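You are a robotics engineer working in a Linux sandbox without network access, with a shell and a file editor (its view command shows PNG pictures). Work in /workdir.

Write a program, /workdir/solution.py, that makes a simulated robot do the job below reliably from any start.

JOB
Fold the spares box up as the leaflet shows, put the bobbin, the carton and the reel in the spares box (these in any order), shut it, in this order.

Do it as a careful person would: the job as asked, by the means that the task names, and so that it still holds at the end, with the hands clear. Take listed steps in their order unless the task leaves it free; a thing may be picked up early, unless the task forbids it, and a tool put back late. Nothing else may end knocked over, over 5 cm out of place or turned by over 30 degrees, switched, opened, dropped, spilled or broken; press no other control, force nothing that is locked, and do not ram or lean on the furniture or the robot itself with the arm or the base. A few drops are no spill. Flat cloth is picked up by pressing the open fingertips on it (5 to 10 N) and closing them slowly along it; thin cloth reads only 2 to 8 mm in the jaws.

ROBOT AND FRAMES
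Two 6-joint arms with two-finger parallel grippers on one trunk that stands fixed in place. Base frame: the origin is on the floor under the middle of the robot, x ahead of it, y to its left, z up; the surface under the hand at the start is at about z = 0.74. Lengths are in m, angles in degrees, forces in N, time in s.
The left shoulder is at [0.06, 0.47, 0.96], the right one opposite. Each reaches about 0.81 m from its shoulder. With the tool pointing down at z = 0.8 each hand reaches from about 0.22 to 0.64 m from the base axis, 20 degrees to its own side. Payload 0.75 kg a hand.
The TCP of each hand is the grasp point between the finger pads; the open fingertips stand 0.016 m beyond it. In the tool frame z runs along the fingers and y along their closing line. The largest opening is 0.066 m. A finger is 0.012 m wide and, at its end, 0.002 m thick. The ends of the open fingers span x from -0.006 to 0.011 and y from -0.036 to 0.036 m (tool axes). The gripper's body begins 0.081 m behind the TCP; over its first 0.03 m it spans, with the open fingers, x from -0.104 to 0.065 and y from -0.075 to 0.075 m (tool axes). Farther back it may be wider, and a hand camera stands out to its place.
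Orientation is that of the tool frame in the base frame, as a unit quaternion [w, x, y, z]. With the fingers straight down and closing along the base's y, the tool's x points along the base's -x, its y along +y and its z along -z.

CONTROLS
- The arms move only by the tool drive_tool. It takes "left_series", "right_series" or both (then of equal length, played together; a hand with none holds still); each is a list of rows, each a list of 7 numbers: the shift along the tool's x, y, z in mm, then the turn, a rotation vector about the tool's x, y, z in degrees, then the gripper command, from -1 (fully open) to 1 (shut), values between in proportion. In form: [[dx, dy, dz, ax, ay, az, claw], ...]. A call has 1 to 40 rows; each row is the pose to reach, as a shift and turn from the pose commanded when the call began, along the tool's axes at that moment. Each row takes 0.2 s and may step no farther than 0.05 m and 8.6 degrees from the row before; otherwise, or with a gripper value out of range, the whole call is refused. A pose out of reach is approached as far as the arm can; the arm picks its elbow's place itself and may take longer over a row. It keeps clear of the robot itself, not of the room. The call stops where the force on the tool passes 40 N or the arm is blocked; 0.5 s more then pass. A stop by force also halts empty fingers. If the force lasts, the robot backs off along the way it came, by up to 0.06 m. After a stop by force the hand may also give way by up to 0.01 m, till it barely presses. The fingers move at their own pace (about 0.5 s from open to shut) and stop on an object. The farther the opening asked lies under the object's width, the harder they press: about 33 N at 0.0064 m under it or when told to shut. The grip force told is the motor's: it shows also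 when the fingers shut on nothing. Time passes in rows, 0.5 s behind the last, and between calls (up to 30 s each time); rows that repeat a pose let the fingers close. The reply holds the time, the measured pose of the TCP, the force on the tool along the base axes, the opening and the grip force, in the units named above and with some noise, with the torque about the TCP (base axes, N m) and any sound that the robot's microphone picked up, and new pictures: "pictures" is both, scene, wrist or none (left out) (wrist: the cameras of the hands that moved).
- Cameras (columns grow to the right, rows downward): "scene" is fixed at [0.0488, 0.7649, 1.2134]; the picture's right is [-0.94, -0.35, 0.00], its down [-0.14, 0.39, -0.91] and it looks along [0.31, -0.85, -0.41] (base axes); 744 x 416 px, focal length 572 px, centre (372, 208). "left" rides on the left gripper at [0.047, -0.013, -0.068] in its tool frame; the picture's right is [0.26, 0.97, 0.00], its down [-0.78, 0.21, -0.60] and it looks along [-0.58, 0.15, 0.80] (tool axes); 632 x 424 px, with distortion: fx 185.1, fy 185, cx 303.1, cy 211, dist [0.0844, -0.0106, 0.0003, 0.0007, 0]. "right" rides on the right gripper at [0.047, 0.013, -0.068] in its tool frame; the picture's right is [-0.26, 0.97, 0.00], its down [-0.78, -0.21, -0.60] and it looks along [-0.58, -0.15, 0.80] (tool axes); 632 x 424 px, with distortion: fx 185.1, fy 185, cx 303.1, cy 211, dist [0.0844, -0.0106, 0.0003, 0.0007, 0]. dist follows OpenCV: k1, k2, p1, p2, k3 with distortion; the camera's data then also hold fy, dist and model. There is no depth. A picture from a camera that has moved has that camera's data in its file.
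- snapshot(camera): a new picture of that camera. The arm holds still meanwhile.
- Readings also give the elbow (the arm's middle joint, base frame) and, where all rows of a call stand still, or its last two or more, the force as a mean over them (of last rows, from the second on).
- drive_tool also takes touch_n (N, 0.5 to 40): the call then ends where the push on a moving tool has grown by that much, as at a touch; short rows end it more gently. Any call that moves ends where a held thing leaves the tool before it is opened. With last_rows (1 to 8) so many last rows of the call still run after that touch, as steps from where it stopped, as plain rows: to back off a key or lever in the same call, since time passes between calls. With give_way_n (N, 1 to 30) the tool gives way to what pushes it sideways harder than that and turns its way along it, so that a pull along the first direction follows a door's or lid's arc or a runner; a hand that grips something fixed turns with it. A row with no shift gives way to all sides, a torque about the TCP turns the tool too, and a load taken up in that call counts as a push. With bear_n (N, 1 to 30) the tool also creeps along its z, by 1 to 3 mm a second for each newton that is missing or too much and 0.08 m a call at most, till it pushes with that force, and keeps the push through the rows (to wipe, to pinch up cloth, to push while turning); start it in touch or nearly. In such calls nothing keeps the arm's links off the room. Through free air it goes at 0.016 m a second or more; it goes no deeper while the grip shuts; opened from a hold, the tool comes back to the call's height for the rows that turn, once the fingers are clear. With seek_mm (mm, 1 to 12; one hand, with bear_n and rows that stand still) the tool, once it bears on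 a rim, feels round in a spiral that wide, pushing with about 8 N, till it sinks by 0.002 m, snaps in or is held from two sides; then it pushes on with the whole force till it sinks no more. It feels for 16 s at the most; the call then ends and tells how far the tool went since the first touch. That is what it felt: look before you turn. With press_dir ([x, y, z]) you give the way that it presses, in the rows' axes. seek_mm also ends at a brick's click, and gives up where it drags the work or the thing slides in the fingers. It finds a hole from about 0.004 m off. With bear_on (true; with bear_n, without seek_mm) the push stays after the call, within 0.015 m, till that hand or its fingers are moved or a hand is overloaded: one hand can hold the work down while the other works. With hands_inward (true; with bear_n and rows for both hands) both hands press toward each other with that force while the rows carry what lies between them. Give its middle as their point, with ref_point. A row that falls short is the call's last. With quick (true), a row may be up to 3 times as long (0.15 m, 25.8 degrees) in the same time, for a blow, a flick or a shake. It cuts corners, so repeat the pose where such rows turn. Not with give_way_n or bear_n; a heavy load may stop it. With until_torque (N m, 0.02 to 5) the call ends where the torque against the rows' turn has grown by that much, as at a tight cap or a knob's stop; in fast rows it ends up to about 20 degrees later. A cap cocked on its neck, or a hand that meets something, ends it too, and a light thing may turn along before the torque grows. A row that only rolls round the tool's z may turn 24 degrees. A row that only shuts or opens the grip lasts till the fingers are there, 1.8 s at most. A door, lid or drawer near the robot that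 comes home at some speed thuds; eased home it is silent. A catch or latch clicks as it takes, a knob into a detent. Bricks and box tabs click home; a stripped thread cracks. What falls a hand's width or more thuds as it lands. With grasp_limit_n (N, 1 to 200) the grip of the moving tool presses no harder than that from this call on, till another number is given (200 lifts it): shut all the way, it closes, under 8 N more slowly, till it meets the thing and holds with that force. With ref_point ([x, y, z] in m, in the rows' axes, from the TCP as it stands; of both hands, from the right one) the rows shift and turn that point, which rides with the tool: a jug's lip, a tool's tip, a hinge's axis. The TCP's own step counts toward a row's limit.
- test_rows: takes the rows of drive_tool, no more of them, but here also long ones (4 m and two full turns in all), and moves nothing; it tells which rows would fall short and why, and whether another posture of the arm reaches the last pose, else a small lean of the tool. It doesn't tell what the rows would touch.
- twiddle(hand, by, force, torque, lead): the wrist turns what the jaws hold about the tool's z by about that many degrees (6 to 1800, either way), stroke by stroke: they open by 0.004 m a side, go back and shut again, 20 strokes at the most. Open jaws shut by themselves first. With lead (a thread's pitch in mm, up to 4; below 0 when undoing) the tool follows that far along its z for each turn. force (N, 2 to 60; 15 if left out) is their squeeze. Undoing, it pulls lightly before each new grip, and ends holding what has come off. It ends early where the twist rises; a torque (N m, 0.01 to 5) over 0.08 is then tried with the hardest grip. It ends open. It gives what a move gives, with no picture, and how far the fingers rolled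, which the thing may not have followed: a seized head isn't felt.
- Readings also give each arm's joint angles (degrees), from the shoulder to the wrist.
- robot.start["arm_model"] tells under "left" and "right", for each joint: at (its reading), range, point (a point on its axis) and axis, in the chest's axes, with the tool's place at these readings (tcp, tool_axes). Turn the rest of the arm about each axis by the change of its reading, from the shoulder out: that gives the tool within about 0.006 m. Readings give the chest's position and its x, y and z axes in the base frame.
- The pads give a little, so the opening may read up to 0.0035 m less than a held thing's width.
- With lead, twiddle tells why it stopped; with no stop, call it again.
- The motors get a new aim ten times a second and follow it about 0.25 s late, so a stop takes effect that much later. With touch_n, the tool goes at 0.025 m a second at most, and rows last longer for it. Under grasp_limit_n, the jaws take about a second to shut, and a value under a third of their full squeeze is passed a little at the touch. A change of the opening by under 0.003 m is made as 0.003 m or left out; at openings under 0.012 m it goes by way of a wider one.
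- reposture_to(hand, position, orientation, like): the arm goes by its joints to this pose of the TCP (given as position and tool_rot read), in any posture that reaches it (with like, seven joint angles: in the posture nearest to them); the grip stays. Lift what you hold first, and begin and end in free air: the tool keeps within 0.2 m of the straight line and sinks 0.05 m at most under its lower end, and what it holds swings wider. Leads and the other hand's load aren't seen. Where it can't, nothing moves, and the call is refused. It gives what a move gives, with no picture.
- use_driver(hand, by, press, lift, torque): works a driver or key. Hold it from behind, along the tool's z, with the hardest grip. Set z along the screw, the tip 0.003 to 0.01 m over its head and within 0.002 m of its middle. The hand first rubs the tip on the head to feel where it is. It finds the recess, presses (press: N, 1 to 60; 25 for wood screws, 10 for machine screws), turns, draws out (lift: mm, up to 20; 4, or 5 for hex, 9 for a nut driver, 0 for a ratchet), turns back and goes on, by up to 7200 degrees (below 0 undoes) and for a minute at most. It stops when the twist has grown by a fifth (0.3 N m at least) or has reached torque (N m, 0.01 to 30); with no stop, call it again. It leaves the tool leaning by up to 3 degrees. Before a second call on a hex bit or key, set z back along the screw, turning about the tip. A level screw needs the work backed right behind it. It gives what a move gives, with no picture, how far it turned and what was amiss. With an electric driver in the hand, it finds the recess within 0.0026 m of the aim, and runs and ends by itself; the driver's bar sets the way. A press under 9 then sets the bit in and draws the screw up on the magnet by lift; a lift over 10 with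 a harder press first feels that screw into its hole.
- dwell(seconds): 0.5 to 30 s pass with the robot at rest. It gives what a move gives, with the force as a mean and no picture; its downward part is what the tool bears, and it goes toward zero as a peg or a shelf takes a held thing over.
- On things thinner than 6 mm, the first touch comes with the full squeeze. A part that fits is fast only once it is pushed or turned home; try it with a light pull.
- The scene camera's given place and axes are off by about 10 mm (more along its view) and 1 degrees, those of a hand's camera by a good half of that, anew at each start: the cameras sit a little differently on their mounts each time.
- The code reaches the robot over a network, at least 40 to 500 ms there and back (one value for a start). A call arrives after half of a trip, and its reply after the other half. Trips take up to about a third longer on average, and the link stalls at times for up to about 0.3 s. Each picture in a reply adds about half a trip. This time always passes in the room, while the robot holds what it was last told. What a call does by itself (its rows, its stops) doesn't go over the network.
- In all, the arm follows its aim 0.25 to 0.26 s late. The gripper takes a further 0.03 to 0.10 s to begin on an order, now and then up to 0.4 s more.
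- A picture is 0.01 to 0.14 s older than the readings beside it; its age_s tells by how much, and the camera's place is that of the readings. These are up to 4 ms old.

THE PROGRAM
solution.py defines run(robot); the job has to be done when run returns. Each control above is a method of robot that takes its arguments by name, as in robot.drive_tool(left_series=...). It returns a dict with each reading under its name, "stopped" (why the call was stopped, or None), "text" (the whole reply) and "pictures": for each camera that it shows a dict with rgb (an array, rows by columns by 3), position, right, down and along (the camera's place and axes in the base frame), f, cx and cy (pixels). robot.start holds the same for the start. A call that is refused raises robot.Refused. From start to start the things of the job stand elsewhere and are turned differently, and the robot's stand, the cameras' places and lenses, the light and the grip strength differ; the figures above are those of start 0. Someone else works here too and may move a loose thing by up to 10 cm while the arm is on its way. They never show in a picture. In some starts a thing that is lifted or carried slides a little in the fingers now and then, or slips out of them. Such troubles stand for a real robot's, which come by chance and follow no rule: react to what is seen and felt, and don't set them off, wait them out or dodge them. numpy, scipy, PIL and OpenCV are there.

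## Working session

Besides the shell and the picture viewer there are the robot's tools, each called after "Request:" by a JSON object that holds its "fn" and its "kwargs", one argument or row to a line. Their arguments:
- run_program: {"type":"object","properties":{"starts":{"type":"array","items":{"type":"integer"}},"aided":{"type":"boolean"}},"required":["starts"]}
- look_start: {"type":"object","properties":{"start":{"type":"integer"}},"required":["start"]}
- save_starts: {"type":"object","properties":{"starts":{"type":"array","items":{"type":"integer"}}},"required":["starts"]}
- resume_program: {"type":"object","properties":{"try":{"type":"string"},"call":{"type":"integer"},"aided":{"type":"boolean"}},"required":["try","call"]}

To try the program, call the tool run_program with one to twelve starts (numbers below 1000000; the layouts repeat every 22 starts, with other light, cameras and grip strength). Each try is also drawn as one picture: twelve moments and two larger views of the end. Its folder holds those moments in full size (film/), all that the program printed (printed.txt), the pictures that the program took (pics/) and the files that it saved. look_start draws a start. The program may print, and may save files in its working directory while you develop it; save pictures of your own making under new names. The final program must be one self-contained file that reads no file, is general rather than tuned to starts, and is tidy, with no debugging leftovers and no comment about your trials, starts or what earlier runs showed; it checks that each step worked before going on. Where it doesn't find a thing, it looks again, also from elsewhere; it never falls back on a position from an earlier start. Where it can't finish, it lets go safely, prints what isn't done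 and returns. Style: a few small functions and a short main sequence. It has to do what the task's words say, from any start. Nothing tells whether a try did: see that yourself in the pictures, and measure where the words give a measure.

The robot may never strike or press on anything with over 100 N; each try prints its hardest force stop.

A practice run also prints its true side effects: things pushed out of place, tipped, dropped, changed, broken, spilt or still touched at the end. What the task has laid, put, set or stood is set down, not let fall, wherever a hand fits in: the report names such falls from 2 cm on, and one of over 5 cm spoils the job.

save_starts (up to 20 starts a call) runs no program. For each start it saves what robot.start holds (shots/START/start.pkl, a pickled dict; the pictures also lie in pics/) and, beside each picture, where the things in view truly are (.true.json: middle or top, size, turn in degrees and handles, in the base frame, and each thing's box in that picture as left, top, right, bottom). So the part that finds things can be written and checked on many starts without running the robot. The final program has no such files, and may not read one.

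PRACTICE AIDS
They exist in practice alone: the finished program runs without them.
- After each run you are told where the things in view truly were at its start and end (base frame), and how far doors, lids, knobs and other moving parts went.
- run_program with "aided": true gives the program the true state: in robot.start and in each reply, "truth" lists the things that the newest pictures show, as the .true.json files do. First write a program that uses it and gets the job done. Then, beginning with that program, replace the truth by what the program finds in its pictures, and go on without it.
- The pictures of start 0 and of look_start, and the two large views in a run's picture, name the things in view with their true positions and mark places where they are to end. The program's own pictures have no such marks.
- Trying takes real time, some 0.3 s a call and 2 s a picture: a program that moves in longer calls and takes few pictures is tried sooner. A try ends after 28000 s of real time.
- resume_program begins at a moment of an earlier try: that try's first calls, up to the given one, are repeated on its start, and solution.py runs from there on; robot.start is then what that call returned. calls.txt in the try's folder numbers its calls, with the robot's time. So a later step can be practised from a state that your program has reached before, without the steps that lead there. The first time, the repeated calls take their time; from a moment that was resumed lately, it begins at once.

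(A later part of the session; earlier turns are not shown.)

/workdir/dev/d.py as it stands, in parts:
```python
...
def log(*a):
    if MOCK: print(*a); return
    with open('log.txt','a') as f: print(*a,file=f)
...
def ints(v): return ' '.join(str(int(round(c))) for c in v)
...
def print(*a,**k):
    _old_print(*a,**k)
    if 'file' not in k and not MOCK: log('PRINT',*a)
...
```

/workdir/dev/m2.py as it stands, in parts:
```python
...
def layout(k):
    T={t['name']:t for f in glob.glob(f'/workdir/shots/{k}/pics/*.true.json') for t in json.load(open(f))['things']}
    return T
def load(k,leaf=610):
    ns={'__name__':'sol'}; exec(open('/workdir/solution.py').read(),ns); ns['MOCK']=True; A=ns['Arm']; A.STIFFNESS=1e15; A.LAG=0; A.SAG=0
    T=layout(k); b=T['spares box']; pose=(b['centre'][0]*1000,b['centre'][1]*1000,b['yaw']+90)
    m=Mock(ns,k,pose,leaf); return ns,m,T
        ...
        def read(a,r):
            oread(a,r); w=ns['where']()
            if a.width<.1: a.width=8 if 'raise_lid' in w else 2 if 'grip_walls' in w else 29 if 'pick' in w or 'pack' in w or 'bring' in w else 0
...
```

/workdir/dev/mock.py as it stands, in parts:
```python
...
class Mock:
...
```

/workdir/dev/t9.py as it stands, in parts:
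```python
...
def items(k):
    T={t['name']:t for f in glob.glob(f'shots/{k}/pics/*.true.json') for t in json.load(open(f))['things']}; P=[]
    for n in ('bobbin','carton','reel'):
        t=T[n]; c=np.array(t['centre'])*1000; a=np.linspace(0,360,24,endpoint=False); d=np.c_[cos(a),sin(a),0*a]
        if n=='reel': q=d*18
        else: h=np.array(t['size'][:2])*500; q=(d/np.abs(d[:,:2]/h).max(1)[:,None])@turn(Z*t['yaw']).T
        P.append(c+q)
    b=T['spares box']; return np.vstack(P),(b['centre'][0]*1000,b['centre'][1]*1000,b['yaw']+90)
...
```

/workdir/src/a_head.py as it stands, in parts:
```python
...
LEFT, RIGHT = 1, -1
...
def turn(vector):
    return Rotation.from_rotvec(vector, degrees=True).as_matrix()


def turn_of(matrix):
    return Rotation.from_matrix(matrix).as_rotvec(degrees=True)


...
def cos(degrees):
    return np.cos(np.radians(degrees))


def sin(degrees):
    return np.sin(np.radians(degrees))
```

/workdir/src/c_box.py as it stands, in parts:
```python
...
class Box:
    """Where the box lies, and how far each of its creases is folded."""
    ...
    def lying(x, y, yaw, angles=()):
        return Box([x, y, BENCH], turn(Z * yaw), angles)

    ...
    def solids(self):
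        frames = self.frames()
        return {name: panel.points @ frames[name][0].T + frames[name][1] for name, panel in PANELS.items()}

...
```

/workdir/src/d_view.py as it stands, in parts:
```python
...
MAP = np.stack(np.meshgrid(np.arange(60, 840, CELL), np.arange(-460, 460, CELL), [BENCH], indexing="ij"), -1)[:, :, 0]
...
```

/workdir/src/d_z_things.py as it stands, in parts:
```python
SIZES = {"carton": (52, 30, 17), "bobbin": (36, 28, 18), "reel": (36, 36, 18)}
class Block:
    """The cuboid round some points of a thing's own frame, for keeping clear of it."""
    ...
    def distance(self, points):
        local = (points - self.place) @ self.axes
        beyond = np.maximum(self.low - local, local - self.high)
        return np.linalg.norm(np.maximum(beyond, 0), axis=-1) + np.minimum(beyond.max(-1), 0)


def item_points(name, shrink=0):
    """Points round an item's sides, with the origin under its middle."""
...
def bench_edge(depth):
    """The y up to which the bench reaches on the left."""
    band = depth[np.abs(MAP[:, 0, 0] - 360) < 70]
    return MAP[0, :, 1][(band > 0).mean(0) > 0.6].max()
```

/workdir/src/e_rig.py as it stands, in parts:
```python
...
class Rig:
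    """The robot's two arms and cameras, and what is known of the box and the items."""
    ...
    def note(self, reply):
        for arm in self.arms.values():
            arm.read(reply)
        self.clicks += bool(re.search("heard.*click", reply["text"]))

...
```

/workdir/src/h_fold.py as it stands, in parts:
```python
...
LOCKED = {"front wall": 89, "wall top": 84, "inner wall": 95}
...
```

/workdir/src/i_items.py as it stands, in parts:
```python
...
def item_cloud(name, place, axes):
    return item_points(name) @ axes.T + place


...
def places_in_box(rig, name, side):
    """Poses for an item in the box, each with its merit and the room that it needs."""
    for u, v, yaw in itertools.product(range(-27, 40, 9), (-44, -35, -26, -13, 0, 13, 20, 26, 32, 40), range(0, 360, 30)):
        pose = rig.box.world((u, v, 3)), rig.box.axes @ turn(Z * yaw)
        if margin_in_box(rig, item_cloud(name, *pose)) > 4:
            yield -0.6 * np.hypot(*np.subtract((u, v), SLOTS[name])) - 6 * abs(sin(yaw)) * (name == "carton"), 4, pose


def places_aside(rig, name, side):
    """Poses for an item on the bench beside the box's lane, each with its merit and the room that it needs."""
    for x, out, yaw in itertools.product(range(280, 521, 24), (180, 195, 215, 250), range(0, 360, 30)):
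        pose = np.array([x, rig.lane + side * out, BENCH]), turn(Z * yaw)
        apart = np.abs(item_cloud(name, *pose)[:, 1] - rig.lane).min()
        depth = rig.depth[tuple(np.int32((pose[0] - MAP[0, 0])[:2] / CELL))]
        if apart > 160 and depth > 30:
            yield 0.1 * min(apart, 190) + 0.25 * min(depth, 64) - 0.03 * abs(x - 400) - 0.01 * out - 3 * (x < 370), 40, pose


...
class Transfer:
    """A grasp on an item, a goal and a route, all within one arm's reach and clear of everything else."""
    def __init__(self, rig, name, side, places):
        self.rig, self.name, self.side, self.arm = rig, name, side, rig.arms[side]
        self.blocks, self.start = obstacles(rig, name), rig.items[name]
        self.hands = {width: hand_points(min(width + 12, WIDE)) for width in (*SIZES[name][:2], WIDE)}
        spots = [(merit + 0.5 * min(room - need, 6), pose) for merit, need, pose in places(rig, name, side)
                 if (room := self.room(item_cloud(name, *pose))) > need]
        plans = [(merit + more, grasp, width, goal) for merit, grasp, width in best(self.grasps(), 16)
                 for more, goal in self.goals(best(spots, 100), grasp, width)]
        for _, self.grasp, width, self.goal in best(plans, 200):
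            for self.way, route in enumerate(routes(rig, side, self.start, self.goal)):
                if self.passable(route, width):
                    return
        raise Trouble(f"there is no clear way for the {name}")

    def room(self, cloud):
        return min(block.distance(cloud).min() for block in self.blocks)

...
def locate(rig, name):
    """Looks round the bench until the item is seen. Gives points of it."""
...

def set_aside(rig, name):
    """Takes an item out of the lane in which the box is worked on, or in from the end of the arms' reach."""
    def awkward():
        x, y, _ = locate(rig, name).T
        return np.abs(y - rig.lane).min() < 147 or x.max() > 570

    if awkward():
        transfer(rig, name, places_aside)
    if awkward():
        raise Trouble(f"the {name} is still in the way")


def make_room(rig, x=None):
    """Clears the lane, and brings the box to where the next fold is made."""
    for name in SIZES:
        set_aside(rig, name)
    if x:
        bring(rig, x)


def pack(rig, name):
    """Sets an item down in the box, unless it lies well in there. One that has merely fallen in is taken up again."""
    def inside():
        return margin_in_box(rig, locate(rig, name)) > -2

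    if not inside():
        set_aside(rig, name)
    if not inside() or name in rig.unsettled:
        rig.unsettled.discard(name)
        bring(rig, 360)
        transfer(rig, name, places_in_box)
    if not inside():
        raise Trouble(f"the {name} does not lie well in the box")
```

```bash
cd /workdir && python3 - <<'E'
import glob,re
for f in sorted(glob.glob('runs/04[0-7]_*/log.txt')+glob.glob('runs/03[89]_*/log.txt')):
    last={}
    for l in open(f,errors='ignore'):
        for n,v in re.findall(r'(carton|bobbin|reel)=\(([^)]*)\)',l):
            v=[float(x) for x in v.split(',')]
            if n in last and abs(v[0]-last[n][0])+abs(v[1]-last[n][1])>25 and 'transfer<' not in l.split()[2] and not l.split()[2].startswith(('pick','pack','bring')): print(f[5:-8],' '.join(l.split()[:3]),n,last[n],v)
            last[n]=v
E
```

```text
041_start0 327 t492 fly<grip_walls carton [437.0, 208.0, 748.0, -83.0, 0.0] [356.0, 212.0, 748.0, -82.0, 0.0]
041_start12 31 t48 slide_out reel [421.0, -119.0, 749.0, -97.0, 0.0] [359.0, -151.0, 749.0, -91.0, 0.0]
047_start16 316 t562 approach<transfer bobbin [479.0, 146.0, 749.0, 90.0, 1.0] [471.0, 99.0, 749.0, 90.0, 0.0]
047_start16 318 t563 approach<transfer bobbin [471.0, 99.0, 749.0, 90.0, 0.0] [467.0, 74.0, 749.0, 90.0, 0.0]
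```

```bash
cd /workdir && grep -a -B8 -A22 "^316 " runs/047_start16/log.txt | cut -c1-170; echo; grep -a -B5 -A3 "^327 " runs/041_start0/log.txt | cut -c1-170; echo;  grep -a -B8 -A3 "^31 " runs/041_start12/log.txt | cut -c1-170
```

```text
310 t550 transfer<pack l:e[0 -2 -7]F[0 -1 -4]w40.8  
311 t552 fly<park l:e[-1 0 -1]F[8 -5 -3]w65.8 r:e[1 1 -1]F[-5 -5 0]w65.8  
  item reel n2 err[9 -5 0]
  see [308] d[1 -1 0] err[-0.8  0.3  0.3] 
  plan bobbin 483 152 tilt0 gy-180 way1 -> 339 -11 178 3s
== pack bobbin (resume at 313) spot 365 -38 -2
314 t556 fly<approach l:e[3 2 1]F[0 -1 -5]w65.8 r:e[1 2 -3]F[-2 0 -4]w65.8  
315 t560 fly<approach l:e[1 0 3]F[-8 6 0]w65.8 r:e[0 -1 -2]F[5 3 -2]w65.8  
316 t562 approach<transfer l:e[0 1 2]F[2 -1 2]w65.8 bobbin=(471,99,749,90,0) 
  item bobbin n1 err[-326 30 89]
318 t563 approach<transfer l:e[3 1 -3]F[0 0 -4]w65.8 bobbin=(467,74,749,90,0) 
PRINT Went wrong: pack bobbin: there is no clear way for the bobbin
319 t568 fly<park l:e[-2 -1 -1]F[7 -5 -1]w65.8 r:e[3 -1 -2]F[-2 -2 2]w65.8  
  item bobbin n2 err[-53 124 46]
  item reel n2 err[9 -5 0]
  see [334] d[0 0 0] err[-0.7  0.3  0.1] 
  plan bobbin 418 198 tilt0 gy0 way1 -> 339 -11 -2 3s
322 t572 fly<approach l:e[0 -1 0]F[1 0 -4]w65.8 r:e[-1 -1 -2]F[-1 1 -4]w65.8  
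323 t574 fly<approach l:e[0 2 0]F[7 -4 -1]w65.8 r:e[0 -1 2]F[5 3 -3]w65.8  
324 t576 approach<transfer l:e[0 3 3]F[1 0 3]w65.8  
  item bobbin n1 err[-27 -11 -78]
326 t578 approach<transfer l:e[1 2 1]F[0 0 -4]w65.8  
  plan bobbin 444 63 tilt36 gy-90 way1 -> 346 -50 -32 2s
327 t585 fly<approach l:e[-2 -1 1]F[6 -3 -4]w65.8 r:e[-1 -2 2]F[4 2 -2]w65.8  
328 t586 approach<transfer l:e[2 -4 4]F[-5 3 3]w65.8  
  item bobbin n1 err[1 -2 0]
330 t588 approach<transfer l:e[0 0 0]F[5 -3 -4]w65.8  
  plan bobbin 472 72 tilt24 gy0 way1 -> 346 -50 58 4s
331 t591 fly<approach l:e[-1 1 1]F[0 0 -4]w65.8  
332 t592 fly<approach l:e[0 -1 3]F[-7 3 0]w65.8 r:e[-2 -2 3]F[3 1 -2]w65.8  
333 t594 approach<transfer l:e[0 -2 4]F[-7 4 2]w65.8  

322 t485 fly<park l:e[0 1 -1]F[6 -4 -3]w65.5 box[4 0 0]  
323 t487 release_walls<fold_front r:e[0 1 -4]F[-1 -1 -3]w31.5 box[4 0 0]  
324 t488 fly<park l:e[-1 1 -1]F[5 -4 -2]w65.5 r:e[-1 0 -1]F[6 5 -1]w65.5 box[4 0 0]  
  see [356] d[2 0 0] err[-1.2 -0.3 -0. ] WT:103/81 IW:99/98 FW:96/89
== crease_back (resume at 326) spot 370 26 0
327 t492 fly<grip_walls l:e[1 0 1]F[-2 5 1]w43.2 r:e[0 2 0]F[-2 -6 2]w43.5 carton=(356,212,748,-82,0) 
  see [209] d[0 0 0] err[-1.7 -0.7  0. ] WT:103/81
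330 t495 grip_walls<crease_back l:e[1 1 0]F[0 3 3]w2.0 r:e[-1 -1 -3]F[-2 -5 3]w1.8  
331 t498 carry<crease_back l:e[1 1 1]F[3 -6 -3]w1.8 r:e[0 0 -2]F[3 7 -5]w1.8  

  see [155] d[-1 -1 1] err[-0.9 -1.5  0.6] 
22 t36 slide_out l:e[0 3 -1]F[1 0 15]w0.0 r:e[-1 1 -2]F[-10 -8 12]w0.0  
23 t39 slide_out l:e[2 0 -1]F[0 10 12]w0.0 r:e[-2 -2 -2]F[6 7 6]w0.0 box[9 10 -1]  
24 t41 fly<park l:e[0 0 -4]F[0 1 -3]w0.0 r:e[0 1 -3]F[0 -1 -4]w0.0 box[6 9 -1]  
25 t42 fly<park l:e[1 1 -2]F[6 -3 -2]w66.0 r:e[-2 0 0]F[5 6 0]w66.0 box[6 8 -1]  
  see [227] d[5 8 -1] err[-0.4 -0.  -0.1] 
28 t45 fly<slide_out l:e[0 1 -1]F[-5 4 1]w0.0 r:e[-1 1 3]F[-5 -7 1]w0.0 reel=(421,-119,749,-97,0) 
  see [176] d[-1 0 0] err[-1.2 -0.1  0.1] 
31 t48 slide_out l:e[-1 2 -1]F[-3 4 19]w0.0 r:e[-3 0 -2]F[3 0 14]w0.0 reel=(359,-151,749,-91,0) 
32 t50 slide_out l:e[0 4 -1]F[2 7 16]w0.0 r:e[-4 -2 -2]F[3 7 7]w0.0 box[2 2 0]  
33 t51 fly<park l:e[1 1 -4]F[0 0 -3]w0.0 r:e[1 1 -2]F[3 2 -4]w0.0  
34 t53 fly<park l:e[1 2 -2]F[5 -4 -2]w66.0 r:e[-1 1 -1]F[6 5 -2]w65.7  
```

```bash
cd /workdir && python3 - <<'E'
def sub(p,a,b,n=1):
    s=open(p).read(); assert s.count(a)>=1,(p,a); open(p,'w').write(s.replace(a,b) if n==0 else s.replace(a,b,n))
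sub('src/i_items.py','(name == "carton"), 4, pose','(name == "carton"), 10, pose')
sub('src/i_items.py','(x < 370), 40, pose','(x < 370), 46, pose')
sub('src/i_items.py','the room that it needs','the room that it should have',0)
sub('src/i_items.py','''        spots = [(merit + 0.5 * min(room - need, 6), pose) for merit, need, pose in places(rig, name, side)
                 if (room := self.room(item_cloud(name, *pose))) > need]''','''        spots = [(merit + 0.5 * min(room, ample), pose) for merit, ample, pose in places(rig, name, side)
                 if (room := self.room(item_cloud(name, *pose))) > 0.35 * ample]''')
E
cat > dev/m7.py <<'E'
"""planner monte carlo: an item is moved at the start (mode 0), after some folds (1) or at packing (2)"""
import sys,time; sys.path.insert(0,'/workdir/dev')
from m2 import *
ns,_,_=load(0); globals().update({a:b for a,b in ns.items() if not a.startswith('__') and a not in('load','print','log')})
UP={'left side':81,'right side':81,'left back ear':88,'right back ear':88,'left front ear':83,'right front ear':83,'flap':68,'left wing':100,'right wing':100}
def go(seed):
    rs=np.random.RandomState(seed); k=seed%22; mode=seed//22%3
    T=layout(k); b=T['spares box']; m=Mock(ns,k,(0,0,0)); rig=Rig(m); rig.box=Box.lying(b['centre'][0]*1000,b['centre'][1]*1000,b['yaw']+90)
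    E=185 if k in(4,9,11,13,14,15,16,17) else 240 if k in (2,18,19,20) else 350 if k==12 else 288
    rig.depth=np.maximum(np.minimum(E-MAP[...,1],MAP[...,0]-215),0); rig.lane=np.clip(bench_edge(rig.depth)-220,-45,25); rig.near=LEFT if rig.lane>0 else RIGHT
    rig.items={n:(np.r_[np.array(T[n]['centre'][:2])*1000,740],turn([0,0,T[n]['yaw']*(n!='reel')])) for n in SIZES}
    far=max(600,*(p[0][0]+30 for p in rig.items.values())); note=['']
    def shove(name):
        for _ in range(100):
            a=rs.uniform(0,360); p=rig.items[name][0]+rs.uniform(50,100)*np.array([cos(a),sin(a),0]); R=turn(Z*rs.uniform(-10,10)*(name!='reel'))@rig.items[name][1]; c=item_cloud(name,p,R)
            sol=[s for s in rig.box.solids().values()]
            near=max(cv2.pointPolygonTest(cv2.convexHull(np.float32(s[:,:2])),(float(q[0]),float(q[1])),True) for s in sol for q in c[:24])
            oth=min(Block(item_points(o),*rig.items[o]).distance(c).min() for o in SIZES if o!=name)
            if near<-8 and oth>8 and c[:,1].max()<E-5 and c[:,0].min()>225 and c[:,0].max()<far: rig.items[name]=p,R; note[0]=f'{name}>{ints(p[:2])}'; return
    def tr(rig,name,places):
        side=LEFT if locate(rig,name)[:,1].mean()>rig.lane else RIGHT
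        p=Transfer(rig,name,side,places); rig.items[name]=p.goal[0]*[1,1,0]+[0,0,740],p.goal[1]
    ns['transfer']=tr; ns['bring']=lambda *a:0; who=list(SIZES)[rs.randint(3)]; at=''
    try:
        if mode==0: shove(who)
        at='start'; make_room(rig); rig.box=Box.lying(265,rig.lane,0,UP)
        if mode==1: shove(who)
        at='mid'; make_room(rig); rig.box=Box.lying(362,rig.lane,0,{**UP,**LOCKED,'back wall':48,'lid':17})
        at='pack'
        for n in SIZES:
            if mode==2 and n==who: shove(who)
            pack(rig,n)
        return True
    except Trouble as why: print(seed,k,mode,at,note[0],why,'lane',rig.lane,'box',ints(rig.box.spot),{n[:3]:ints(np.r_[p[0][:2],turn_of(p[1])[2]]) for n,p in rig.items.items()},flush=True); return False
if __name__=='__main__':
    t=time.time(); r=[go(s) for s in eval(sys.argv[1])]; print(sum(r),'of',len(r),round(time.time()-t),'s')
E
./b dev/d.py && (timeout 570 python3 dev/m7.py "range(0,66,2)" > v/o1.txt 2>&1 & timeout 570 python3 dev/m7.py "range(1,66,2)" > v/o2.txt 2>&1; wait); cat v/o1.txt v/o2.txt | cut -c1-250
```

```text
10 10 0 start bobbin>573 199 there is no clear way for the bobbin lane 25.0 box 263 95 24 {'car': '317 305 -167', 'bob': '573 199 38', 'ree': '368 -123 0'}
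32 of 33 559 s
33 of 33 564 s
```

```bash
cd /workdir && python3 - <<'E'
def sub(p,a,b,n=1):
    s=open(p).read(); assert s.count(a)>=1,(p,a); open(p,'w').write(s.replace(a,b) if n==0 else s.replace(a,b,n))
sub('src/i_items.py','''def set_aside(rig, name):
    """Takes an item out of the lane in which the box is worked on, or in from the end of the arms' reach."""''','''def set_aside(rig, name, reach=np.inf):
    """Takes an item out of the lane in which the box is worked on, or in from beyond an easy reach."""''')
sub('src/i_items.py','x.max() > 570','x.max() > reach')
sub('src/i_items.py','''    if not inside():
        set_aside(rig, name)''','''    if not inside():
        set_aside(rig, name, 570)''')
E
./b dev/d.py && (python3 dev/m4.py "[19,20]" > v/o1.txt 2>&1 & python3 dev/m4.py "[21,7]" > v/o2.txt 2>&1; python3 dev/m7.py "[10]"; wait); cat v/o1.txt v/o2.txt | cut -c1-250
```

```text
1 of 1 24 s
77 fly<pin [1, -1]  hh=11
266 shut [1]  reach=578
The box is folded, filled and shut.
19 382 25 21 639 car w30 t24 r1>(27 26) | bob w36 t-12 r0>(400 196) | bob w28 t0 r1>(-27 26) | ree w36 t0S r1>(0 -35)
88 fly<pin [1, -1]  hh=11
265 shut [1]  leaf=11 reach=578
The box is folded, filled and shut.
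20 359 26 -11 627 car w30 t-12 r0>(376 211) | car w30 t-24 r1>(27 26) | bob w28 t-12 r1>(-27 26) | ree w36 t0S r1>(0 -35)
The box is folded, filled and shut.
21 381 55 -12 633 car w30 t-24 r1>(27 26) | bob w28 t-12 r0>(400 220) | bob w28 t0 r1>(-27 26) | ree w36 t0S r1>(0 -35)
The box is folded, filled and shut.
7 332 46 -31 635 car w30 t-12 r0>(496 220) | car w30 t-24 r1>(27 26) | bob w28 t0 r1>(-27 26) | ree w36 t0S r1>(0 -35)
```

Request:
{"fn": "run_program", "kwargs": {
  "starts": [28,30,37,39,40,41,25,33],
  "aided": true
}}

```text
start 28: the program ran to its end; ended at 1099 s after 522 calls; force stops 0; side effects: none; picture: runs/048_start28/film.png
truly, at the start (base frame, m): spares box middle [0.28, -0.004, 0.741], turned -79.0 degrees; bobbin middle [0.313, 0.243, 0.749], turned 45.0 degrees; spares box inside top [0.282, -0.004, 0.743], turned -79.0 degrees; carton middle [0.493, 0.234, 0.748], turned -25.0 degrees; reel middle [0.505, -0.159, 0.749], turned -49.0 degrees; spares box left back ear middle [0.348, 0.11, 0.741], turned to 0.0 degrees (shut 90.0, open 0.0); spares box right side middle [0.299, -0.101, 0.741], turned to -0.0 degrees (shut 90.0, open 0.0); spares box left lid wing middle [0.435, 0.117, 0.741], turned to 0.0 degrees (shut 90.0, open 0.0); spares box right back ear middle [0.386, -0.084, 0.741], turned to 0.0 degrees (shut 90.0, open 0.0); spares box right front ear middle [0.209, -0.119, 0.741], turned to -0.0 degrees (shut 90.0, open 0.0); spares box left side middle [0.261, 0.093, 0.741], turned to -0.0 degrees (shut 90.0, open 0.0); spares box back wall middle [0.367, 0.013, 0.741], turned to -0.0 degrees (shut 90.0, open 0.0); spares box right lid wing middle [0.47, -0.057, 0.741], turned to 0.0 degrees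 (shut 90.0, open 0.0); spares box front wall middle [0.192, -0.021, 0.741], turned to -0.0 degrees (shut 90.0, open 0.0); spares box wall top middle [0.167, -0.026, 0.741], turned to -0.0 degrees (shut 90.0, open 0.0); spares box lid middle [0.45, 0.03, 0.741], turned to -0.0 degrees (shut 90.0, open 0.0)
truly, at the end (base frame, m): spares box middle [0.361, 0.03, 0.741], turned -88.0 degrees; spares box inside top [0.362, 0.03, 0.743], turned -88.0 degrees; spares box left side middle [0.358, 0.107, 0.764], turned to 90.1 degrees (shut 90.0, open 0.0); spares box left lid wing middle [0.363, 0.1, 0.768], turned to 99.4 degrees (shut 90.0, open 0.0); spares box right side middle [0.364, -0.046, 0.764], turned to 90.3 degrees (shut 90.0, open 0.0); spares box right lid wing middle [0.368, -0.039, 0.768], turned to 100.0 degrees (shut 90.0, open 0.0); spares box lid middle [0.368, 0.031, 0.785], turned to 94.3 degrees (shut 90.0, open 0.0); spares box wall top middle [0.297, 0.028, 0.787], turned to 87.5 degrees (shut 90.0, open 0.0); spares box back wall middle [0.428, 0.033, 0.764], turned to 87.4 degrees (shut 90.0, open 0.0); spares box lid flap middle [0.306, 0.028, 0.765], turned to 85.3 degrees (shut 90.0, open 0.0); spares box inner wall middle [0.301, 0.028, 0.765], turned to 91.6 degrees (shut 90.0, open 0.0); spares box front wall middle [0.294, 0.028, 0.764], turned to 89.4 degrees (shut 90.0, open 0.0); box leaflet middle [0.731, 0.023, 0.873], turned -91.0 degrees
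truly, parts that move: spares box left back ear turns from 90 (shut) to 0 (open) degrees: 0 at the start, -11.8 to 151.9 on the way, 89.4 at the end; spares box right side turns from 90 (shut) to 0 (open) degrees: -0 at the start, -0 to 134.2 on the way, 90.3 at the end; spares box left lid wing turns from 90 (shut) to 0 (open) degrees: 0 at the start, 0 to 172 on the way, 99.4 at the end; spares box right back ear turns from 90 (shut) to 0 (open) degrees: 0 at the start, -0.2 to 153.9 on the way, 89.4 at the end; spares box right front ear turns from 90 (shut) to 0 (open) degrees: -0 at the start, -0.2 to 155.8 on the way, 89.6 at the end; spares box left side turns from 90 (shut) to 0 (open) degrees: -0 at the start, -0.1 to 140.1 on the way, 90.1 at the end; spares box back wall turns from 90 (shut) to 0 (open) degrees: -0 at the start, -1.5 to 90.7 on the way, 87.4 at the end; spares box right lid wing turns from 90 (shut) to 0 (open) degrees: 0 at the start, 0 to 172 on the way, 100 at the end
Went wrong: pack bobbin: the bobbin is seen at a new place each time
Went wrong: pack bobbin: the bobbin is seen at a new place each time
Went wrong: pack bobbin: the bobbin is seen at a new place each time
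Went wrong: pack bobbin: the bobbin is seen at a new place each time
Went wrong: pack bobbin: the bobbin is seen at a new place each time
Went wrong: pack bobbin: the bobbin is seen at a new place each time
The box is folded, filled and shut.

start 30: the program ran to its end; ended at 652 s after 381 calls; force stops 0; side effects: none; picture: runs/048_start30/film.png
truly, at the start (base frame, m): spares box middle [0.314, -0.032, 0.741], turned -78.0 degrees; bobbin middle [0.306, 0.18, 0.749], turned 163.0 degrees; spares box inside top [0.315, -0.032, 0.743], turned -78.0 degrees; carton middle [0.441, 0.169, 0.748], turned 125.0 degrees; reel middle [0.357, -0.287, 0.749], turned -64.0 degrees; spares box right side middle [0.335, -0.129, 0.741], turned to -0.0 degrees (shut 90.0, open 0.0); spares box right front ear middle [0.245, -0.148, 0.741], turned to -0.0 degrees (shut 90.0, open 0.0); spares box left back ear middle [0.379, 0.084, 0.741], turned to 0.0 degrees (shut 90.0, open 0.0); spares box right back ear middle [0.421, -0.11, 0.741], turned to 0.0 degrees (shut 90.0, open 0.0); spares box left lid wing middle [0.467, 0.092, 0.741], turned to 0.0 degrees (shut 90.0, open 0.0); spares box front wall middle [0.226, -0.051, 0.741], turned to -0.0 degrees (shut 90.0, open 0.0); spares box left side middle [0.292, 0.065, 0.741], turned to -0.0 degrees (shut 90.0, open 0.0); spares box wall top middle [0.201, -0.056, 0.741], turned to -0.0 degrees (shut 90.0, open 0.0); spares box back wall middle [0.401, -0.013, 0.741], turned to -0.0 degrees (shut 90.0, open 0.0); spares box inner wall middle [0.176, -0.062, 0.741], turned to 0.0 degrees (shut 90.0, open 0.0); spares box right lid wing middle [0.504, -0.081, 0.741], turned to 0.0 degrees (shut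 90.0, open 0.0)
truly, at the end (base frame, m): spares box middle [0.367, 0.014, 0.742], turned -91.0 degrees; bobbin middle [0.523, 0.195, 0.749], turned 180.0 degrees; spares box inside top [0.369, 0.014, 0.743], turned -91.0 degrees; carton middle [0.422, 0.196, 0.748], turned 180.0 degrees; reel middle [0.357, -0.287, 0.749], turned -64.0 degrees; spares box right side middle [0.366, -0.065, 0.764], turned to 81.6 degrees (shut 90.0, open 0.0); spares box left side middle [0.368, 0.095, 0.764], turned to 80.2 degrees (shut 90.0, open 0.0); spares box right back ear middle [0.429, -0.041, 0.767], turned to 91.0 degrees (shut 90.0, open 0.0); spares box left back ear middle [0.43, 0.069, 0.768], turned to 91.4 degrees (shut 90.0, open 0.0); spares box right front ear middle [0.3, -0.037, 0.768], turned to 83.0 degrees (shut 90.0, open 0.0); spares box left front ear middle [0.301, 0.068, 0.769], turned to 83.4 degrees (shut 90.0, open 0.0); spares box back wall middle [0.456, 0.014, 0.742], turned to -0.0 degrees (shut 90.0, open 0.0); spares box inner wall middle [0.253, 0.016, 0.778], turned to 50.1 degrees (shut 90.0, open 0.0); spares box front wall middle [0.278, 0.015, 0.746], turned to 12.7 degrees (shut 90.0, open 0.0); spares box right lid wing middle [0.542, -0.057, 0.758], turned to 99.7 degrees (shut 90.0, open 0.0); spares box left lid wing middle [0.544, 0.082, 0.758], turned to 99.7 degrees (shut 90.0, open 0.0)
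truly, parts that move: spares box right side turns from 90 (shut) to 0 (open) degrees: -0 at the start, -0 to 136.7 on the way, 81.6 at the end; spares box right front ear turns from 90 (shut) to 0 (open) degrees: -0 at the start, -4.6 to 152 on the way, 83 at the end; spares box left back ear turns from 90 (shut) to 0 (open) degrees: 0 at the start, -0.7 to 154.5 on the way, 91.4 at the end; spares box right back ear turns from 90 (shut) to 0 (open) degrees: 0 at the start, -4.6 to 153.7 on the way, 91 at the end; spares box left lid wing turns from 90 (shut) to 0 (open) degrees: 0 at the start, 0 to 172 on the way, 99.7 at the end; spares box front wall turns from 90 (shut) to 0 (open) degrees: -0 at the start, -0.3 to 90.7 on the way, 12.7 at the end; spares box left side turns from 90 (shut) to 0 (open) degrees: -0 at the start, -0.1 to 134.5 on the way, 80.2 at the end; spares box wall top turns from 90 (shut) to 0 (open) degrees: -0 at the start, -0 to 97.8 on the way, 29.7 at the end
Went wrong: fold_front: a pose is out of reach
Went wrong: fold_front: a pose is out of reach
Went wrong: fold_front: a pose is out of reach
Went wrong: fold_front: a pose is out of reach
Went wrong: fold_front: a pose is out of reach
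Went wrong: fold_front: a pose is out of reach
Went wrong: fold_front: a pose is out of reach
Went wrong: fold_front: a pose is out of reach
Not done: folding the box, putting the items in, seeing that all items are still in, shutting the box (fold_front: a pose is out of reach)

start 37: the program ran to its end; ended at 749 s after 361 calls; force stops 0; side effects: none; picture: runs/048_start37/film.png
truly, at the start (base frame, m): spares box middle [0.371, -0.088, 0.741], turned -65.0 degrees; bobbin middle [0.42, 0.095, 0.749], turned -133.0 degrees; spares box inside top [0.373, -0.087, 0.743], turned -65.0 degrees; carton middle [0.591, 0.139, 0.748], turned -159.0 degrees; reel middle [0.294, -0.31, 0.749], turned 77.0 degrees; spares box left back ear middle [0.409, 0.039, 0.741], turned to 0.0 degrees (shut 90.0, open 0.0); spares box left side middle [0.329, 0.002, 0.741], turned to -0.0 degrees (shut 90.0, open 0.0); spares box right front ear middle [0.331, -0.217, 0.741], turned to -0.0 degrees (shut 90.0, open 0.0); spares box right side middle [0.414, -0.178, 0.741], turned to -0.0 degrees (shut 90.0, open 0.0); spares box left lid wing middle [0.493, 0.068, 0.741], turned to 0.0 degrees (shut 90.0, open 0.0); spares box left front ear middle [0.246, -0.038, 0.741], turned to -0.0 degrees (shut 90.0, open 0.0); spares box right back ear middle [0.494, -0.139, 0.741], turned to 0.0 degrees (shut 90.0, open 0.0); spares box back wall middle [0.452, -0.05, 0.741], turned to -0.0 degrees (shut 90.0, open 0.0); spares box front wall middle [0.291, -0.126, 0.741], turned to -0.0 degrees (shut 90.0, open 0.0); spares box wall top middle [0.267, -0.137, 0.741], turned to -0.0 degrees (shut 90.0, open 0.0); spares box inner wall middle [0.244, -0.148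, 0.741], turned to 0.0 degrees (shut 90.0, open 0.0)
truly, at the end (base frame, m): spares box inside top [0.358, -0.04, 0.743], turned -95.0 degrees; spares box left lid wing middle [0.367, 0.028, 0.769], turned to 100.3 degrees (shut 90.0, open 0.0); spares box left side middle [0.363, 0.036, 0.764], turned to 89.9 degrees (shut 90.0, open 0.0); spares box right lid wing middle [0.355, -0.109, 0.769], turned to 100.3 degrees (shut 90.0, open 0.0); spares box right side middle [0.349, -0.117, 0.764], turned to 89.5 degrees (shut 90.0, open 0.0); spares box lid middle [0.363, -0.041, 0.785], turned to 93.7 degrees (shut 90.0, open 0.0); spares box wall top middle [0.293, -0.034, 0.787], turned to 85.9 degrees (shut 90.0, open 0.0); spares box back wall middle [0.424, -0.046, 0.764], turned to 87.3 degrees (shut 90.0, open 0.0); spares box lid flap middle [0.301, -0.035, 0.766], turned to 85.9 degrees (shut 90.0, open 0.0); spares box inner wall middle [0.297, -0.035, 0.765], turned to 93.1 degrees (shut 90.0, open 0.0); spares box front wall middle [0.29, -0.034, 0.764], turned to 89.4 degrees (shut 90.0, open 0.0); box leaflet middle [0.777, -0.101, 0.873], turned -89.0 degrees
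truly, parts that move: spares box left back ear turns from 90 (shut) to 0 (open) degrees: 0 at the start, -6.5 to 153.9 on the way, 89.4 at the end; spares box left side turns from 90 (shut) to 0 (open) degrees: -0 at the start, -0.1 to 137.6 on the way, 89.9 at the end; spares box right front ear turns from 90 (shut) to 0 (open) degrees: -0 at the start, -4.4 to 151.2 on the way, 89.6 at the end; spares box right side turns from 90 (shut) to 0 (open) degrees: -0 at the start, -0 to 136.6 on the way, 89.5 at the end; spares box left lid wing turns from 90 (shut) to 0 (open) degrees: 0 at the start, 0 to 172 on the way, 100.3 at the end; spares box left front ear turns from 90 (shut) to 0 (open) degrees: -0 at the start, -6.5 to 152.3 on the way, 89.6 at the end; spares box right back ear turns from 90 (shut) to 0 (open) degrees: 0 at the start, -4.4 to 153.3 on the way, 89.4 at the end; spares box back wall turns from 90 (shut) to 0 (open) degrees: -0 at the start, -2.4 to 90.7 on the way, 87.3 at the end
The box is folded, filled and shut.

start 39: the program ran to its end; ended at 844 s after 398 calls; force stops 0; side effects: none; picture: runs/048_start39/film.png
truly, at the start (base frame, m): spares box middle [0.317, -0.06, 0.741], turned -95.0 degrees; bobbin middle [0.404, 0.136, 0.749], turned 82.0 degrees; spares box inside top [0.319, -0.06, 0.743], turned -95.0 degrees; carton middle [0.544, 0.082, 0.748], turned 99.0 degrees; reel middle [0.48, -0.226, 0.749], turned 0.0 degrees; spares box left side middle [0.326, 0.039, 0.741], turned to -0.0 degrees (shut 90.0, open 0.0); spares box left back ear middle [0.415, 0.031, 0.741], turned to 0.0 degrees (shut 90.0, open 0.0); spares box left front ear middle [0.235, 0.048, 0.741], turned to -0.0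 degrees (shut 90.0, open 0.0); spares box right back ear middle [0.396, -0.166, 0.741], turned to 0.0 degrees (shut 90.0, open 0.0); spares box right side middle [0.308, -0.158, 0.741], turned to -0.0 degrees (shut 90.0, open 0.0); spares box back wall middle [0.406, -0.068, 0.741], turned to -0.0 degrees (shut 90.0, open 0.0); spares box right lid wing middle [0.484, -0.165, 0.741], turned to 0.0 degrees (shut 90.0, open 0.0); spares box left lid wing middle [0.501, 0.012, 0.741], turned to 0.0 degrees (shut 90.0, open 0.0); spares box front wall middle [0.228, -0.051, 0.741], turned to -0.0 degrees (shut 90.0, open 0.0); spares box right front ear middle [0.216, -0.15, 0.741], turned to -0.0 degrees (shut 90.0, open 0.0); spares box wall top middle [0.202, -0.049, 0.741], turned to -0.0 degrees (shut 90.0, open 0.0)
truly, at the end (base frame, m): spares box inside top [0.361, -0.04, 0.743], turned -94.0 degrees; spares box left side middle [0.365, 0.037, 0.764], turned to 89.6 degrees (shut 90.0, open 0.0); spares box left lid wing middle [0.368, 0.029, 0.767], turned to 99.4 degrees (shut 90.0, open 0.0); spares box right side middle [0.354, -0.116, 0.764], turned to 89.7 degrees (shut 90.0, open 0.0); spares box right lid wing middle [0.359, -0.109, 0.767], turned to 100.3 degrees (shut 90.0, open 0.0); spares box lid middle [0.366, -0.04, 0.783], turned to 94.4 degrees (shut 90.0, open 0.0); spares box wall top middle [0.296, -0.036, 0.787], turned to 85.4 degrees (shut 90.0, open 0.0); spares box back wall middle [0.426, -0.044, 0.764], turned to 88.6 degrees (shut 90.0, open 0.0); spares box inner wall middle [0.3, -0.036, 0.765], turned to 93.7 degrees (shut 90.0, open 0.0); spares box lid flap middle [0.304, -0.036, 0.762], turned to 85.4 degrees (shut 90.0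, open 0.0); spares box front wall middle [0.293, -0.036, 0.764], turned to 89.4 degrees (shut 90.0, open 0.0); box leaflet middle [0.726, -0.082, 0.873], turned -88.0 degrees
truly, parts that move: spares box left side turns from 90 (shut) to 0 (open) degrees: -0 at the start, -0 to 136.9 on the way, 89.6 at the end; spares box left back ear turns from 90 (shut) to 0 (open) degrees: 0 at the start, -5.1 to 154.7 on the way, 89.5 at the end; spares box left front ear turns from 90 (shut) to 0 (open) degrees: -0 at the start, -5.1 to 154.3 on the way, 89.6 at the end; spares box right back ear turns from 90 (shut) to 0 (open) degrees: 0 at the start, -0.1 to 155.6 on the way, 90.5 at the end; spares box right side turns from 90 (shut) to 0 (open) degrees: -0 at the start, -0 to 133.4 on the way, 89.7 at the end; spares box back wall turns from 90 (shut) to 0 (open) degrees: -0 at the start, -1 to 90.7 on the way, 88.6 at the end; spares box right lid wing turns from 90 (shut) to 0 (open) degrees: 0 at the start, 0 to 172 on the way, 100.3 at the end; spares box left lid wing turns from 90 (shut) to 0 (open) degrees: 0 at the start, 0 to 172 on the way, 99.4 at the end
Went wrong: pack reel: the reel is not in the fingers
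The box is folded, filled and shut.

start 40: the program ran to its end; ended at 674 s after 323 calls; force stops 0; side effects: none; picture: runs/048_start40/film.png
truly, at the start (base frame, m): spares box middle [0.28, 0.002, 0.741], turned -83.0 degrees; bobbin middle [0.409, 0.196, 0.749], turned 119.0 degrees; spares box inside top [0.282, 0.003, 0.743], turned -83.0 degrees; carton middle [0.331, 0.231, 0.748], turned 24.0 degrees; reel middle [0.361, -0.143, 0.749], turned -103.0 degrees; spares box left back ear middle [0.356, 0.111, 0.741], turned to 0.0 degrees (shut 90.0, open 0.0); spares box right side middle [0.292, -0.096, 0.741], turned to -0.0 degrees (shut 90.0, open 0.0); spares box right back ear middle [0.38, -0.085, 0.741], turned to 0.0 degrees (shut 90.0, open 0.0); spares box left lid wing middle [0.444, 0.112, 0.741], turned to 0.0 degrees (shut 90.0, open 0.0); spares box left side middle [0.268, 0.101, 0.741], turned to -0.0 degrees (shut 90.0, open 0.0); spares box back wall middle [0.369, 0.013, 0.741], turned to -0.0 degrees (shut 90.0, open 0.0); spares box right front ear middle [0.201, -0.107, 0.741], turned to -0.0 degrees (shut 90.0, open 0.0); spares box right lid wing middle [0.466, -0.065, 0.741], turned to 0.0 degrees (shut 90.0, open 0.0); spares box lid middle [0.452, 0.023, 0.741], turned to -0.0 degrees (shut 90.0, open 0.0); spares box front wall middle [0.192, -0.008, 0.741], turned to -0.0 degrees (shut 90.0, open 0.0); spares box wall top middle [0.166, -0.011, 0.741], turned to -0.0 degrees (shut 90.0, open 0.0)
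truly, at the end (base frame, m): spares box inside top [0.36, 0.027, 0.743], turned -88.0 degrees; spares box right side middle [0.361, -0.05, 0.764], turned to 89.6 degrees (shut 90.0, open 0.0); spares box right lid wing middle [0.366, -0.042, 0.769], turned to 100.2 degrees (shut 90.0, open 0.0); spares box left side middle [0.356, 0.104, 0.764], turned to 89.5 degrees (shut 90.0, open 0.0); spares box left lid wing middle [0.361, 0.096, 0.769], turned to 98.9 degrees (shut 90.0, open 0.0); spares box lid middle [0.366, 0.027, 0.785], turned to 93.8 degrees (shut 90.0, open 0.0); spares box wall top middle [0.295, 0.025, 0.787], turned to 86.7 degrees (shut 90.0, open 0.0); spares box back wall middle [0.426, 0.029, 0.764], turned to 87.3 degrees (shut 90.0, open 0.0); spares box lid flap middle [0.303, 0.025, 0.766], turned to 85.8 degrees (shut 90.0, open 0.0); spares box inner wall middle [0.299, 0.025, 0.765], turned to 92.4 degrees (shut 90.0, open 0.0); spares box front wall middle [0.292, 0.025, 0.764], turned to 89.4 degrees (shut 90.0, open 0.0); box leaflet middle [0.728, 0.008, 0.873], turned -88.0 degrees
truly, parts that move: spares box left back ear turns from 90 (shut) to 0 (open) degrees: 0 at the start, -2.7 to 153.1 on the way, 89.4 at the end; spares box right side turns from 90 (shut) to 0 (open) degrees: -0 at the start, -0 to 137.3 on the way, 89.6 at the end; spares box right back ear turns from 90 (shut) to 0 (open) degrees: 0 at the start, -5.8 to 154.4 on the way, 89.4 at the end; spares box left lid wing turns from 90 (shut) to 0 (open) degrees: 0 at the start, 0 to 172 on the way, 98.9 at the end; spares box left side turns from 90 (shut) to 0 (open) degrees: -0 at the start, -0.1 to 135.8 on the way, 89.5 at the end; spares box back wall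 turns from 90 (shut) to 0 (open) degrees: -0 at the start, -1.2 to 90.7 on the way, 87.3 at the end; spares box right front ear turns from 90 (shut) to 0 (open) degrees: -0 at the start, -5.8 to 153.9 on the way, 89.6 at the end; spares box right lid wing turns from 90 (shut) to 0 (open) degrees: 0 at the start, 0 to 172 on the way, 100.2 at the end
The box is folded, filled and shut.

start 41: the program ran to its end; ended at 683 s after 375 calls; force stops 0; side effects: none; picture: runs/048_start41/film.png
truly, at the start (base frame, m): spares box middle [0.382, 0.025, 0.741], turned -69.0 degrees; bobbin middle [0.583, 0.206, 0.749], turned 79.0 degrees; spares box inside top [0.383, 0.025, 0.743], turned -69.0 degrees; carton middle [0.414, 0.219, 0.748], turned 49.0 degrees; reel middle [0.372, -0.188, 0.749], turned -81.0 degrees; spares box right front ear middle [0.331, -0.1, 0.741], turned to -0.0 degrees (shut 90.0, open 0.0); spares box right side middle [0.417, -0.068, 0.741], turned to -0.0 degrees (shut 90.0, open 0.0); spares box front wall middle [0.298, -0.007, 0.741], turned to -0.0 degrees (shut 90.0, open 0.0); spares box wall top middle [0.274, -0.016, 0.741], turned to -0.0 degrees (shut 90.0, open 0.0); spares box inner wall middle [0.25, -0.025, 0.741], turned to -0.0 degrees (shut 90.0, open 0.0); spares box right back ear middle [0.5, -0.036, 0.741], turned to 0.0 degrees (shut 90.0, open 0.0); spares box back wall middle [0.465, 0.056, 0.741], turned to -0.0 degrees (shut 90.0, open 0.0); spares box left front ear middle [0.261, 0.085, 0.741], turned to -0.0 degrees (shut 90.0, open 0.0); spares box left side middle [0.347, 0.118, 0.741], turned to -0.0 degrees (shut 90.0, open 0.0); spares box left back ear middle [0.43,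 0.149, 0.741], turned to 0.0 degrees (shut 90.0, open 0.0); spares box right lid wing middle [0.578, 0.004, 0.741], turned to 0.0 degrees (shut 90.0, open 0.0)
truly, at the end (base frame, m): spares box inside top [0.369, 0.034, 0.743], turned -87.0 degrees; spares box right side middle [0.371, -0.043, 0.764], turned to 89.6 degrees (shut 90.0, open 0.0); spares box right lid wing middle [0.375, -0.035, 0.768], turned to 99.8 degrees (shut 90.0, open 0.0); spares box left side middle [0.364, 0.11, 0.764], turned to 89.9 degrees (shut 90.0, open 0.0); spares box left lid wing middle [0.369, 0.103, 0.768], turned to 99.7 degrees (shut 90.0, open 0.0); spares box lid middle [0.374, 0.034, 0.785], turned to 94.0 degrees (shut 90.0, open 0.0); spares box wall top middle [0.304, 0.031, 0.787], turned to 85.0 degrees (shut 90.0, open 0.0); spares box back wall middle [0.435, 0.036, 0.764], turned to 87.4 degrees (shut 90.0, open 0.0); spares box lid flap middle [0.312, 0.031, 0.765], turned to 85.6 degrees (shut 90.0, open 0.0); spares box inner wall middle [0.308, 0.031, 0.765], turned to 94.0 degrees (shut 90.0, open 0.0); spares box front wall middle [0.3, 0.03, 0.764], turned to 89.4 degrees (shut 90.0, open 0.0)
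truly, parts that move: spares box right front ear turns from 90 (shut) to 0 (open) degrees: -0 at the start, -3 to 153.7 on the way, 89.6 at the end; spares box right side turns from 90 (shut) to 0 (open) degrees: -0 at the start, -0 to 135.9 on the way, 89.6 at the end; spares box front wall turns from 90 (shut) to 0 (open) degrees: -0 at the start, -0 to 90.7 on the way, 89.4 at the end; spares box wall top turns from 90 (shut) to 0 (open) degrees: -0 at the start, -0 to 98.3 on the way, 85 at the end; spares box inner wall turns from 90 (shut) to 0 (open) degrees: -0 at the start, -0 to 107.2 on the way, 94 at the end; spares box right back ear turns from 90 (shut) to 0 (open) degrees: 0 at the start, -2.9 to 155.4 on the way, 89.6 at the end; spares box back wall turns from 90 (shut) to 0 (open) degrees: -0 at the start, -1.3 to 90.7 on the way, 87.4 at the end; spares box left front ear turns from 90 (shut) to 0 (open) degrees: -0 at the start, -0.6 to 154.4 on the way, 89.6 at the end
The box is folded, filled and shut.

start 25: the program ran to its end; ended at 785 s after 363 calls; force stops 0; side effects: none; picture: runs/048_start25/film.png
truly, at the start (base frame, m): spares box middle [0.345, 0.043, 0.741], turned -108.0 degrees; bobbin middle [0.458, 0.176, 0.749], turned -7.0 degrees; spares box inside top [0.346, 0.043, 0.743], turned -108.0 degrees; carton middle [0.584, 0.186, 0.748], turned 76.0 degrees; reel middle [0.403, -0.158, 0.749], turned -66.0 degrees; spares box right side middle [0.315, -0.051, 0.741], turned to -0.0 degrees (shut 90.0, open 0.0); spares box right front ear middle [0.227, -0.023, 0.741], turned to -0.0 degrees (shut 90.0, open 0.0); spares box right back ear middle [0.399, -0.078, 0.741], turned to 0.0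 degrees (shut 90.0, open 0.0); spares box front wall middle [0.26, 0.07, 0.741], turned to -0.0 degrees (shut 90.0, open 0.0); spares box wall top middle [0.235, 0.078, 0.741], turned to -0.0 degrees (shut 90.0, open 0.0); spares box inner wall middle [0.211, 0.086, 0.741], turned to 0.0 degrees (shut 90.0, open 0.0); spares box back wall middle [0.43, 0.016, 0.741], turned to -0.0 degrees (shut 90.0, open 0.0); spares box right lid wing middle [0.485, -0.095, 0.741], turned to 0.0 degrees (shut 90.0, open 0.0); spares box left side middle [0.375, 0.138, 0.741], turned to -0.0 degrees (shut 90.0, open 0.0); spares box left front ear middle [0.287, 0.165, 0.741], turned to -0.0 degrees (shut 90.0, open 0.0); spares box lid middle [0.51, -0.009, 0.741], turned to -0.0 degrees (shut 90.0, open 0.0)
truly, at the end (base frame, m): spares box inside top [0.359, 0.029, 0.743], turned -88.0 degrees; spares box right side middle [0.36, -0.048, 0.764], turned to 89.7 degrees (shut 90.0, open 0.0); spares box right lid wing middle [0.364, -0.04, 0.769], turned to 100.4 degrees (shut 90.0, open 0.0); spares box left side middle [0.354, 0.105, 0.764], turned to 89.8 degrees (shut 90.0, open 0.0); spares box left lid wing middle [0.359, 0.098, 0.768], turned to 100.0 degrees (shut 90.0, open 0.0); spares box lid middle [0.364, 0.029, 0.785], turned to 94.0 degrees (shut 90.0, open 0.0); spares box wall top middle [0.293, 0.026, 0.787], turned to 86.7 degrees (shut 90.0, open 0.0); spares box back wall middle [0.424, 0.031, 0.764], turned to 87.3 degrees (shut 90.0, open 0.0); spares box lid flap middle [0.302, 0.027, 0.766], turned to 85.7 degrees (shut 90.0, open 0.0); spares box inner wall middle [0.297, 0.026, 0.765], turned to 92.4 degrees (shut 90.0, open 0.0); spares box front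 wall middle [0.29, 0.026, 0.764], turned to 89.4 degrees (shut 90.0, open 0.0); box leaflet middle [0.729, 0.02, 0.873], turned -90.0 degrees
truly, parts that move: spares box right side turns from 90 (shut) to 0 (open) degrees: -0 at the start, -0 to 137.2 on the way, 89.7 at the end; spares box right front ear turns from 90 (shut) to 0 (open) degrees: -0 at the start, -5.6 to 153.9 on the way, 89.6 at the end; spares box right back ear turns from 90 (shut) to 0 (open) degrees: 0 at the start, -5.6 to 153.3 on the way, 89.4 at the end; spares box front wall turns from 90 (shut) to 0 (open) degrees: -0 at the start, -0 to 90.7 on the way, 89.4 at the end; spares box wall top turns from 90 (shut) to 0 (open) degrees: -0 at the start, -0 to 98.1 on the way, 86.7 at the end; spares box inner wall turns from 90 (shut) to 0 (open) degrees: 0 at the start, 0 to 105.7 on the way, 92.4 at the end; spares box back wall turns from 90 (shut) to 0 (open) degrees: -0 at the start, -0.8 to 90.7 on the way, 87.3 at the end; spares box right lid wing turns from 90 (shut) to 0 (open) degrees: 0 at the start, 0 to 172 on the way, 100.4 at the end
The box is folded, filled and shut.

start 33: the program ran to its end; ended at 679 s after 384 calls; force stops 0; side effects: none; picture: runs/048_start33/film.png
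truly, at the start (base frame, m): spares box middle [0.362, -0.086, 0.741], turned -106.0 degrees; bobbin middle [0.611, 0.12, 0.749], turned -8.0 degrees; spares box inside top [0.364, -0.086, 0.743], turned -106.0 degrees; carton middle [0.432, 0.134, 0.748], turned -72.0 degrees; reel middle [0.436, -0.312, 0.749], turned 69.0 degrees; spares box right back ear middle [0.421, -0.205, 0.741], turned to 0.0 degrees (shut 90.0, open 0.0); spares box right lid wing middle [0.507, -0.219, 0.741], turned to 0.0 degrees (shut 90.0, open 0.0); spares box right side middle [0.335, -0.181, 0.741], turned to -0.0 degrees (shut 90.0, open 0.0); spares box back wall middle [0.448, -0.11, 0.741], turned to -0.0 degrees (shut 90.0, open 0.0); spares box lid middle [0.529, -0.133, 0.741], turned to -0.0 degrees (shut 90.0, open 0.0); spares box left front ear middle [0.301, 0.034, 0.741], turned to -0.0 degrees (shut 90.0, open 0.0); spares box lid flap middle [0.605, -0.155, 0.741], turned to 0.0 degrees (shut 90.0, open 0.0); spares box left side middle [0.39, 0.009, 0.741], turned to -0.0 degrees (shut 90.0, open 0.0); spares box right front ear middle [0.247, -0.156, 0.741], turned to -0.0 degrees (shut 90.0, open 0.0); spares box left lid wing middle [0.556, -0.049, 0.741], turned to 0.0 degrees (shut 90.0, open 0.0); spares box front wall middle [0.277, -0.061, 0.741], turned to -0.0 degrees (shut 90.0, open 0.0)
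truly, at the end (base frame, m): spares box inside top [0.355, -0.038, 0.743], turned -92.0 degrees; spares box right side middle [0.351, -0.114, 0.764], turned to 89.7 degrees (shut 90.0, open 0.0); spares box right lid wing middle [0.356, -0.107, 0.769], turned to 99.7 degrees (shut 90.0, open 0.0); spares box left lid wing middle [0.361, 0.031, 0.769], turned to 99.7 degrees (shut 90.0, open 0.0); spares box left side middle [0.357, 0.039, 0.764], turned to 89.9 degrees (shut 90.0, open 0.0); spares box lid middle [0.361, -0.038, 0.785], turned to 93.9 degrees (shut 90.0, open 0.0); spares box wall top middle [0.29, -0.035, 0.787], turned to 84.8 degrees (shut 90.0, open 0.0); spares box back wall middle [0.421, -0.04, 0.764], turned to 87.3 degrees (shut 90.0, open 0.0); spares box lid flap middle [0.298, -0.035, 0.766], turned to 85.7 degrees (shut 90.0, open 0.0); spares box inner wall middle [0.294, -0.035, 0.765], turned to 94.3 degrees (shut 90.0, open 0.0); spares box front wall middle [0.287, -0.035, 0.764], turned to 89.4 degrees (shut 90.0, open 0.0); box leaflet middle [0.774, -0.064, 0.873], turned -89.0 degrees
truly, parts that move: spares box right back ear turns from 90 (shut) to 0 (open) degrees: 0 at the start, -4.8 to 152.9 on the way, 89.4 at the end; spares box right lid wing turns from 90 (shut) to 0 (open) degrees: 0 at the start, 0 to 172 on the way, 99.7 at the end; spares box right side turns from 90 (shut) to 0 (open) degrees: -0 at the start, -0 to 136.8 on the way, 89.7 at the end; spares box back wall turns from 90 (shut) to 0 (open) degrees: -0 at the start, -0.9 to 90.6 on the way, 87.3 at the end; spares box lid turns from 90 (shut) to 0 (open) degrees: -0 at the start, -0.3 to 94.3 on the way, 93.9 at the end; spares box left front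 ear turns from 90 (shut) to 0 (open) degrees: -0 at the start, -1.9 to 153.2 on the way, 89.6 at the end; spares box lid flap turns from 90 (shut) to 0 (open) degrees: 0 at the start, 0 to 137 on the way, 85.7 at the end; spares box left side turns from 90 (shut) to 0 (open) degrees: -0 at the start, -0 to 135.3 on the way, 89.9 at the end
The box is folded, filled and shut.
```

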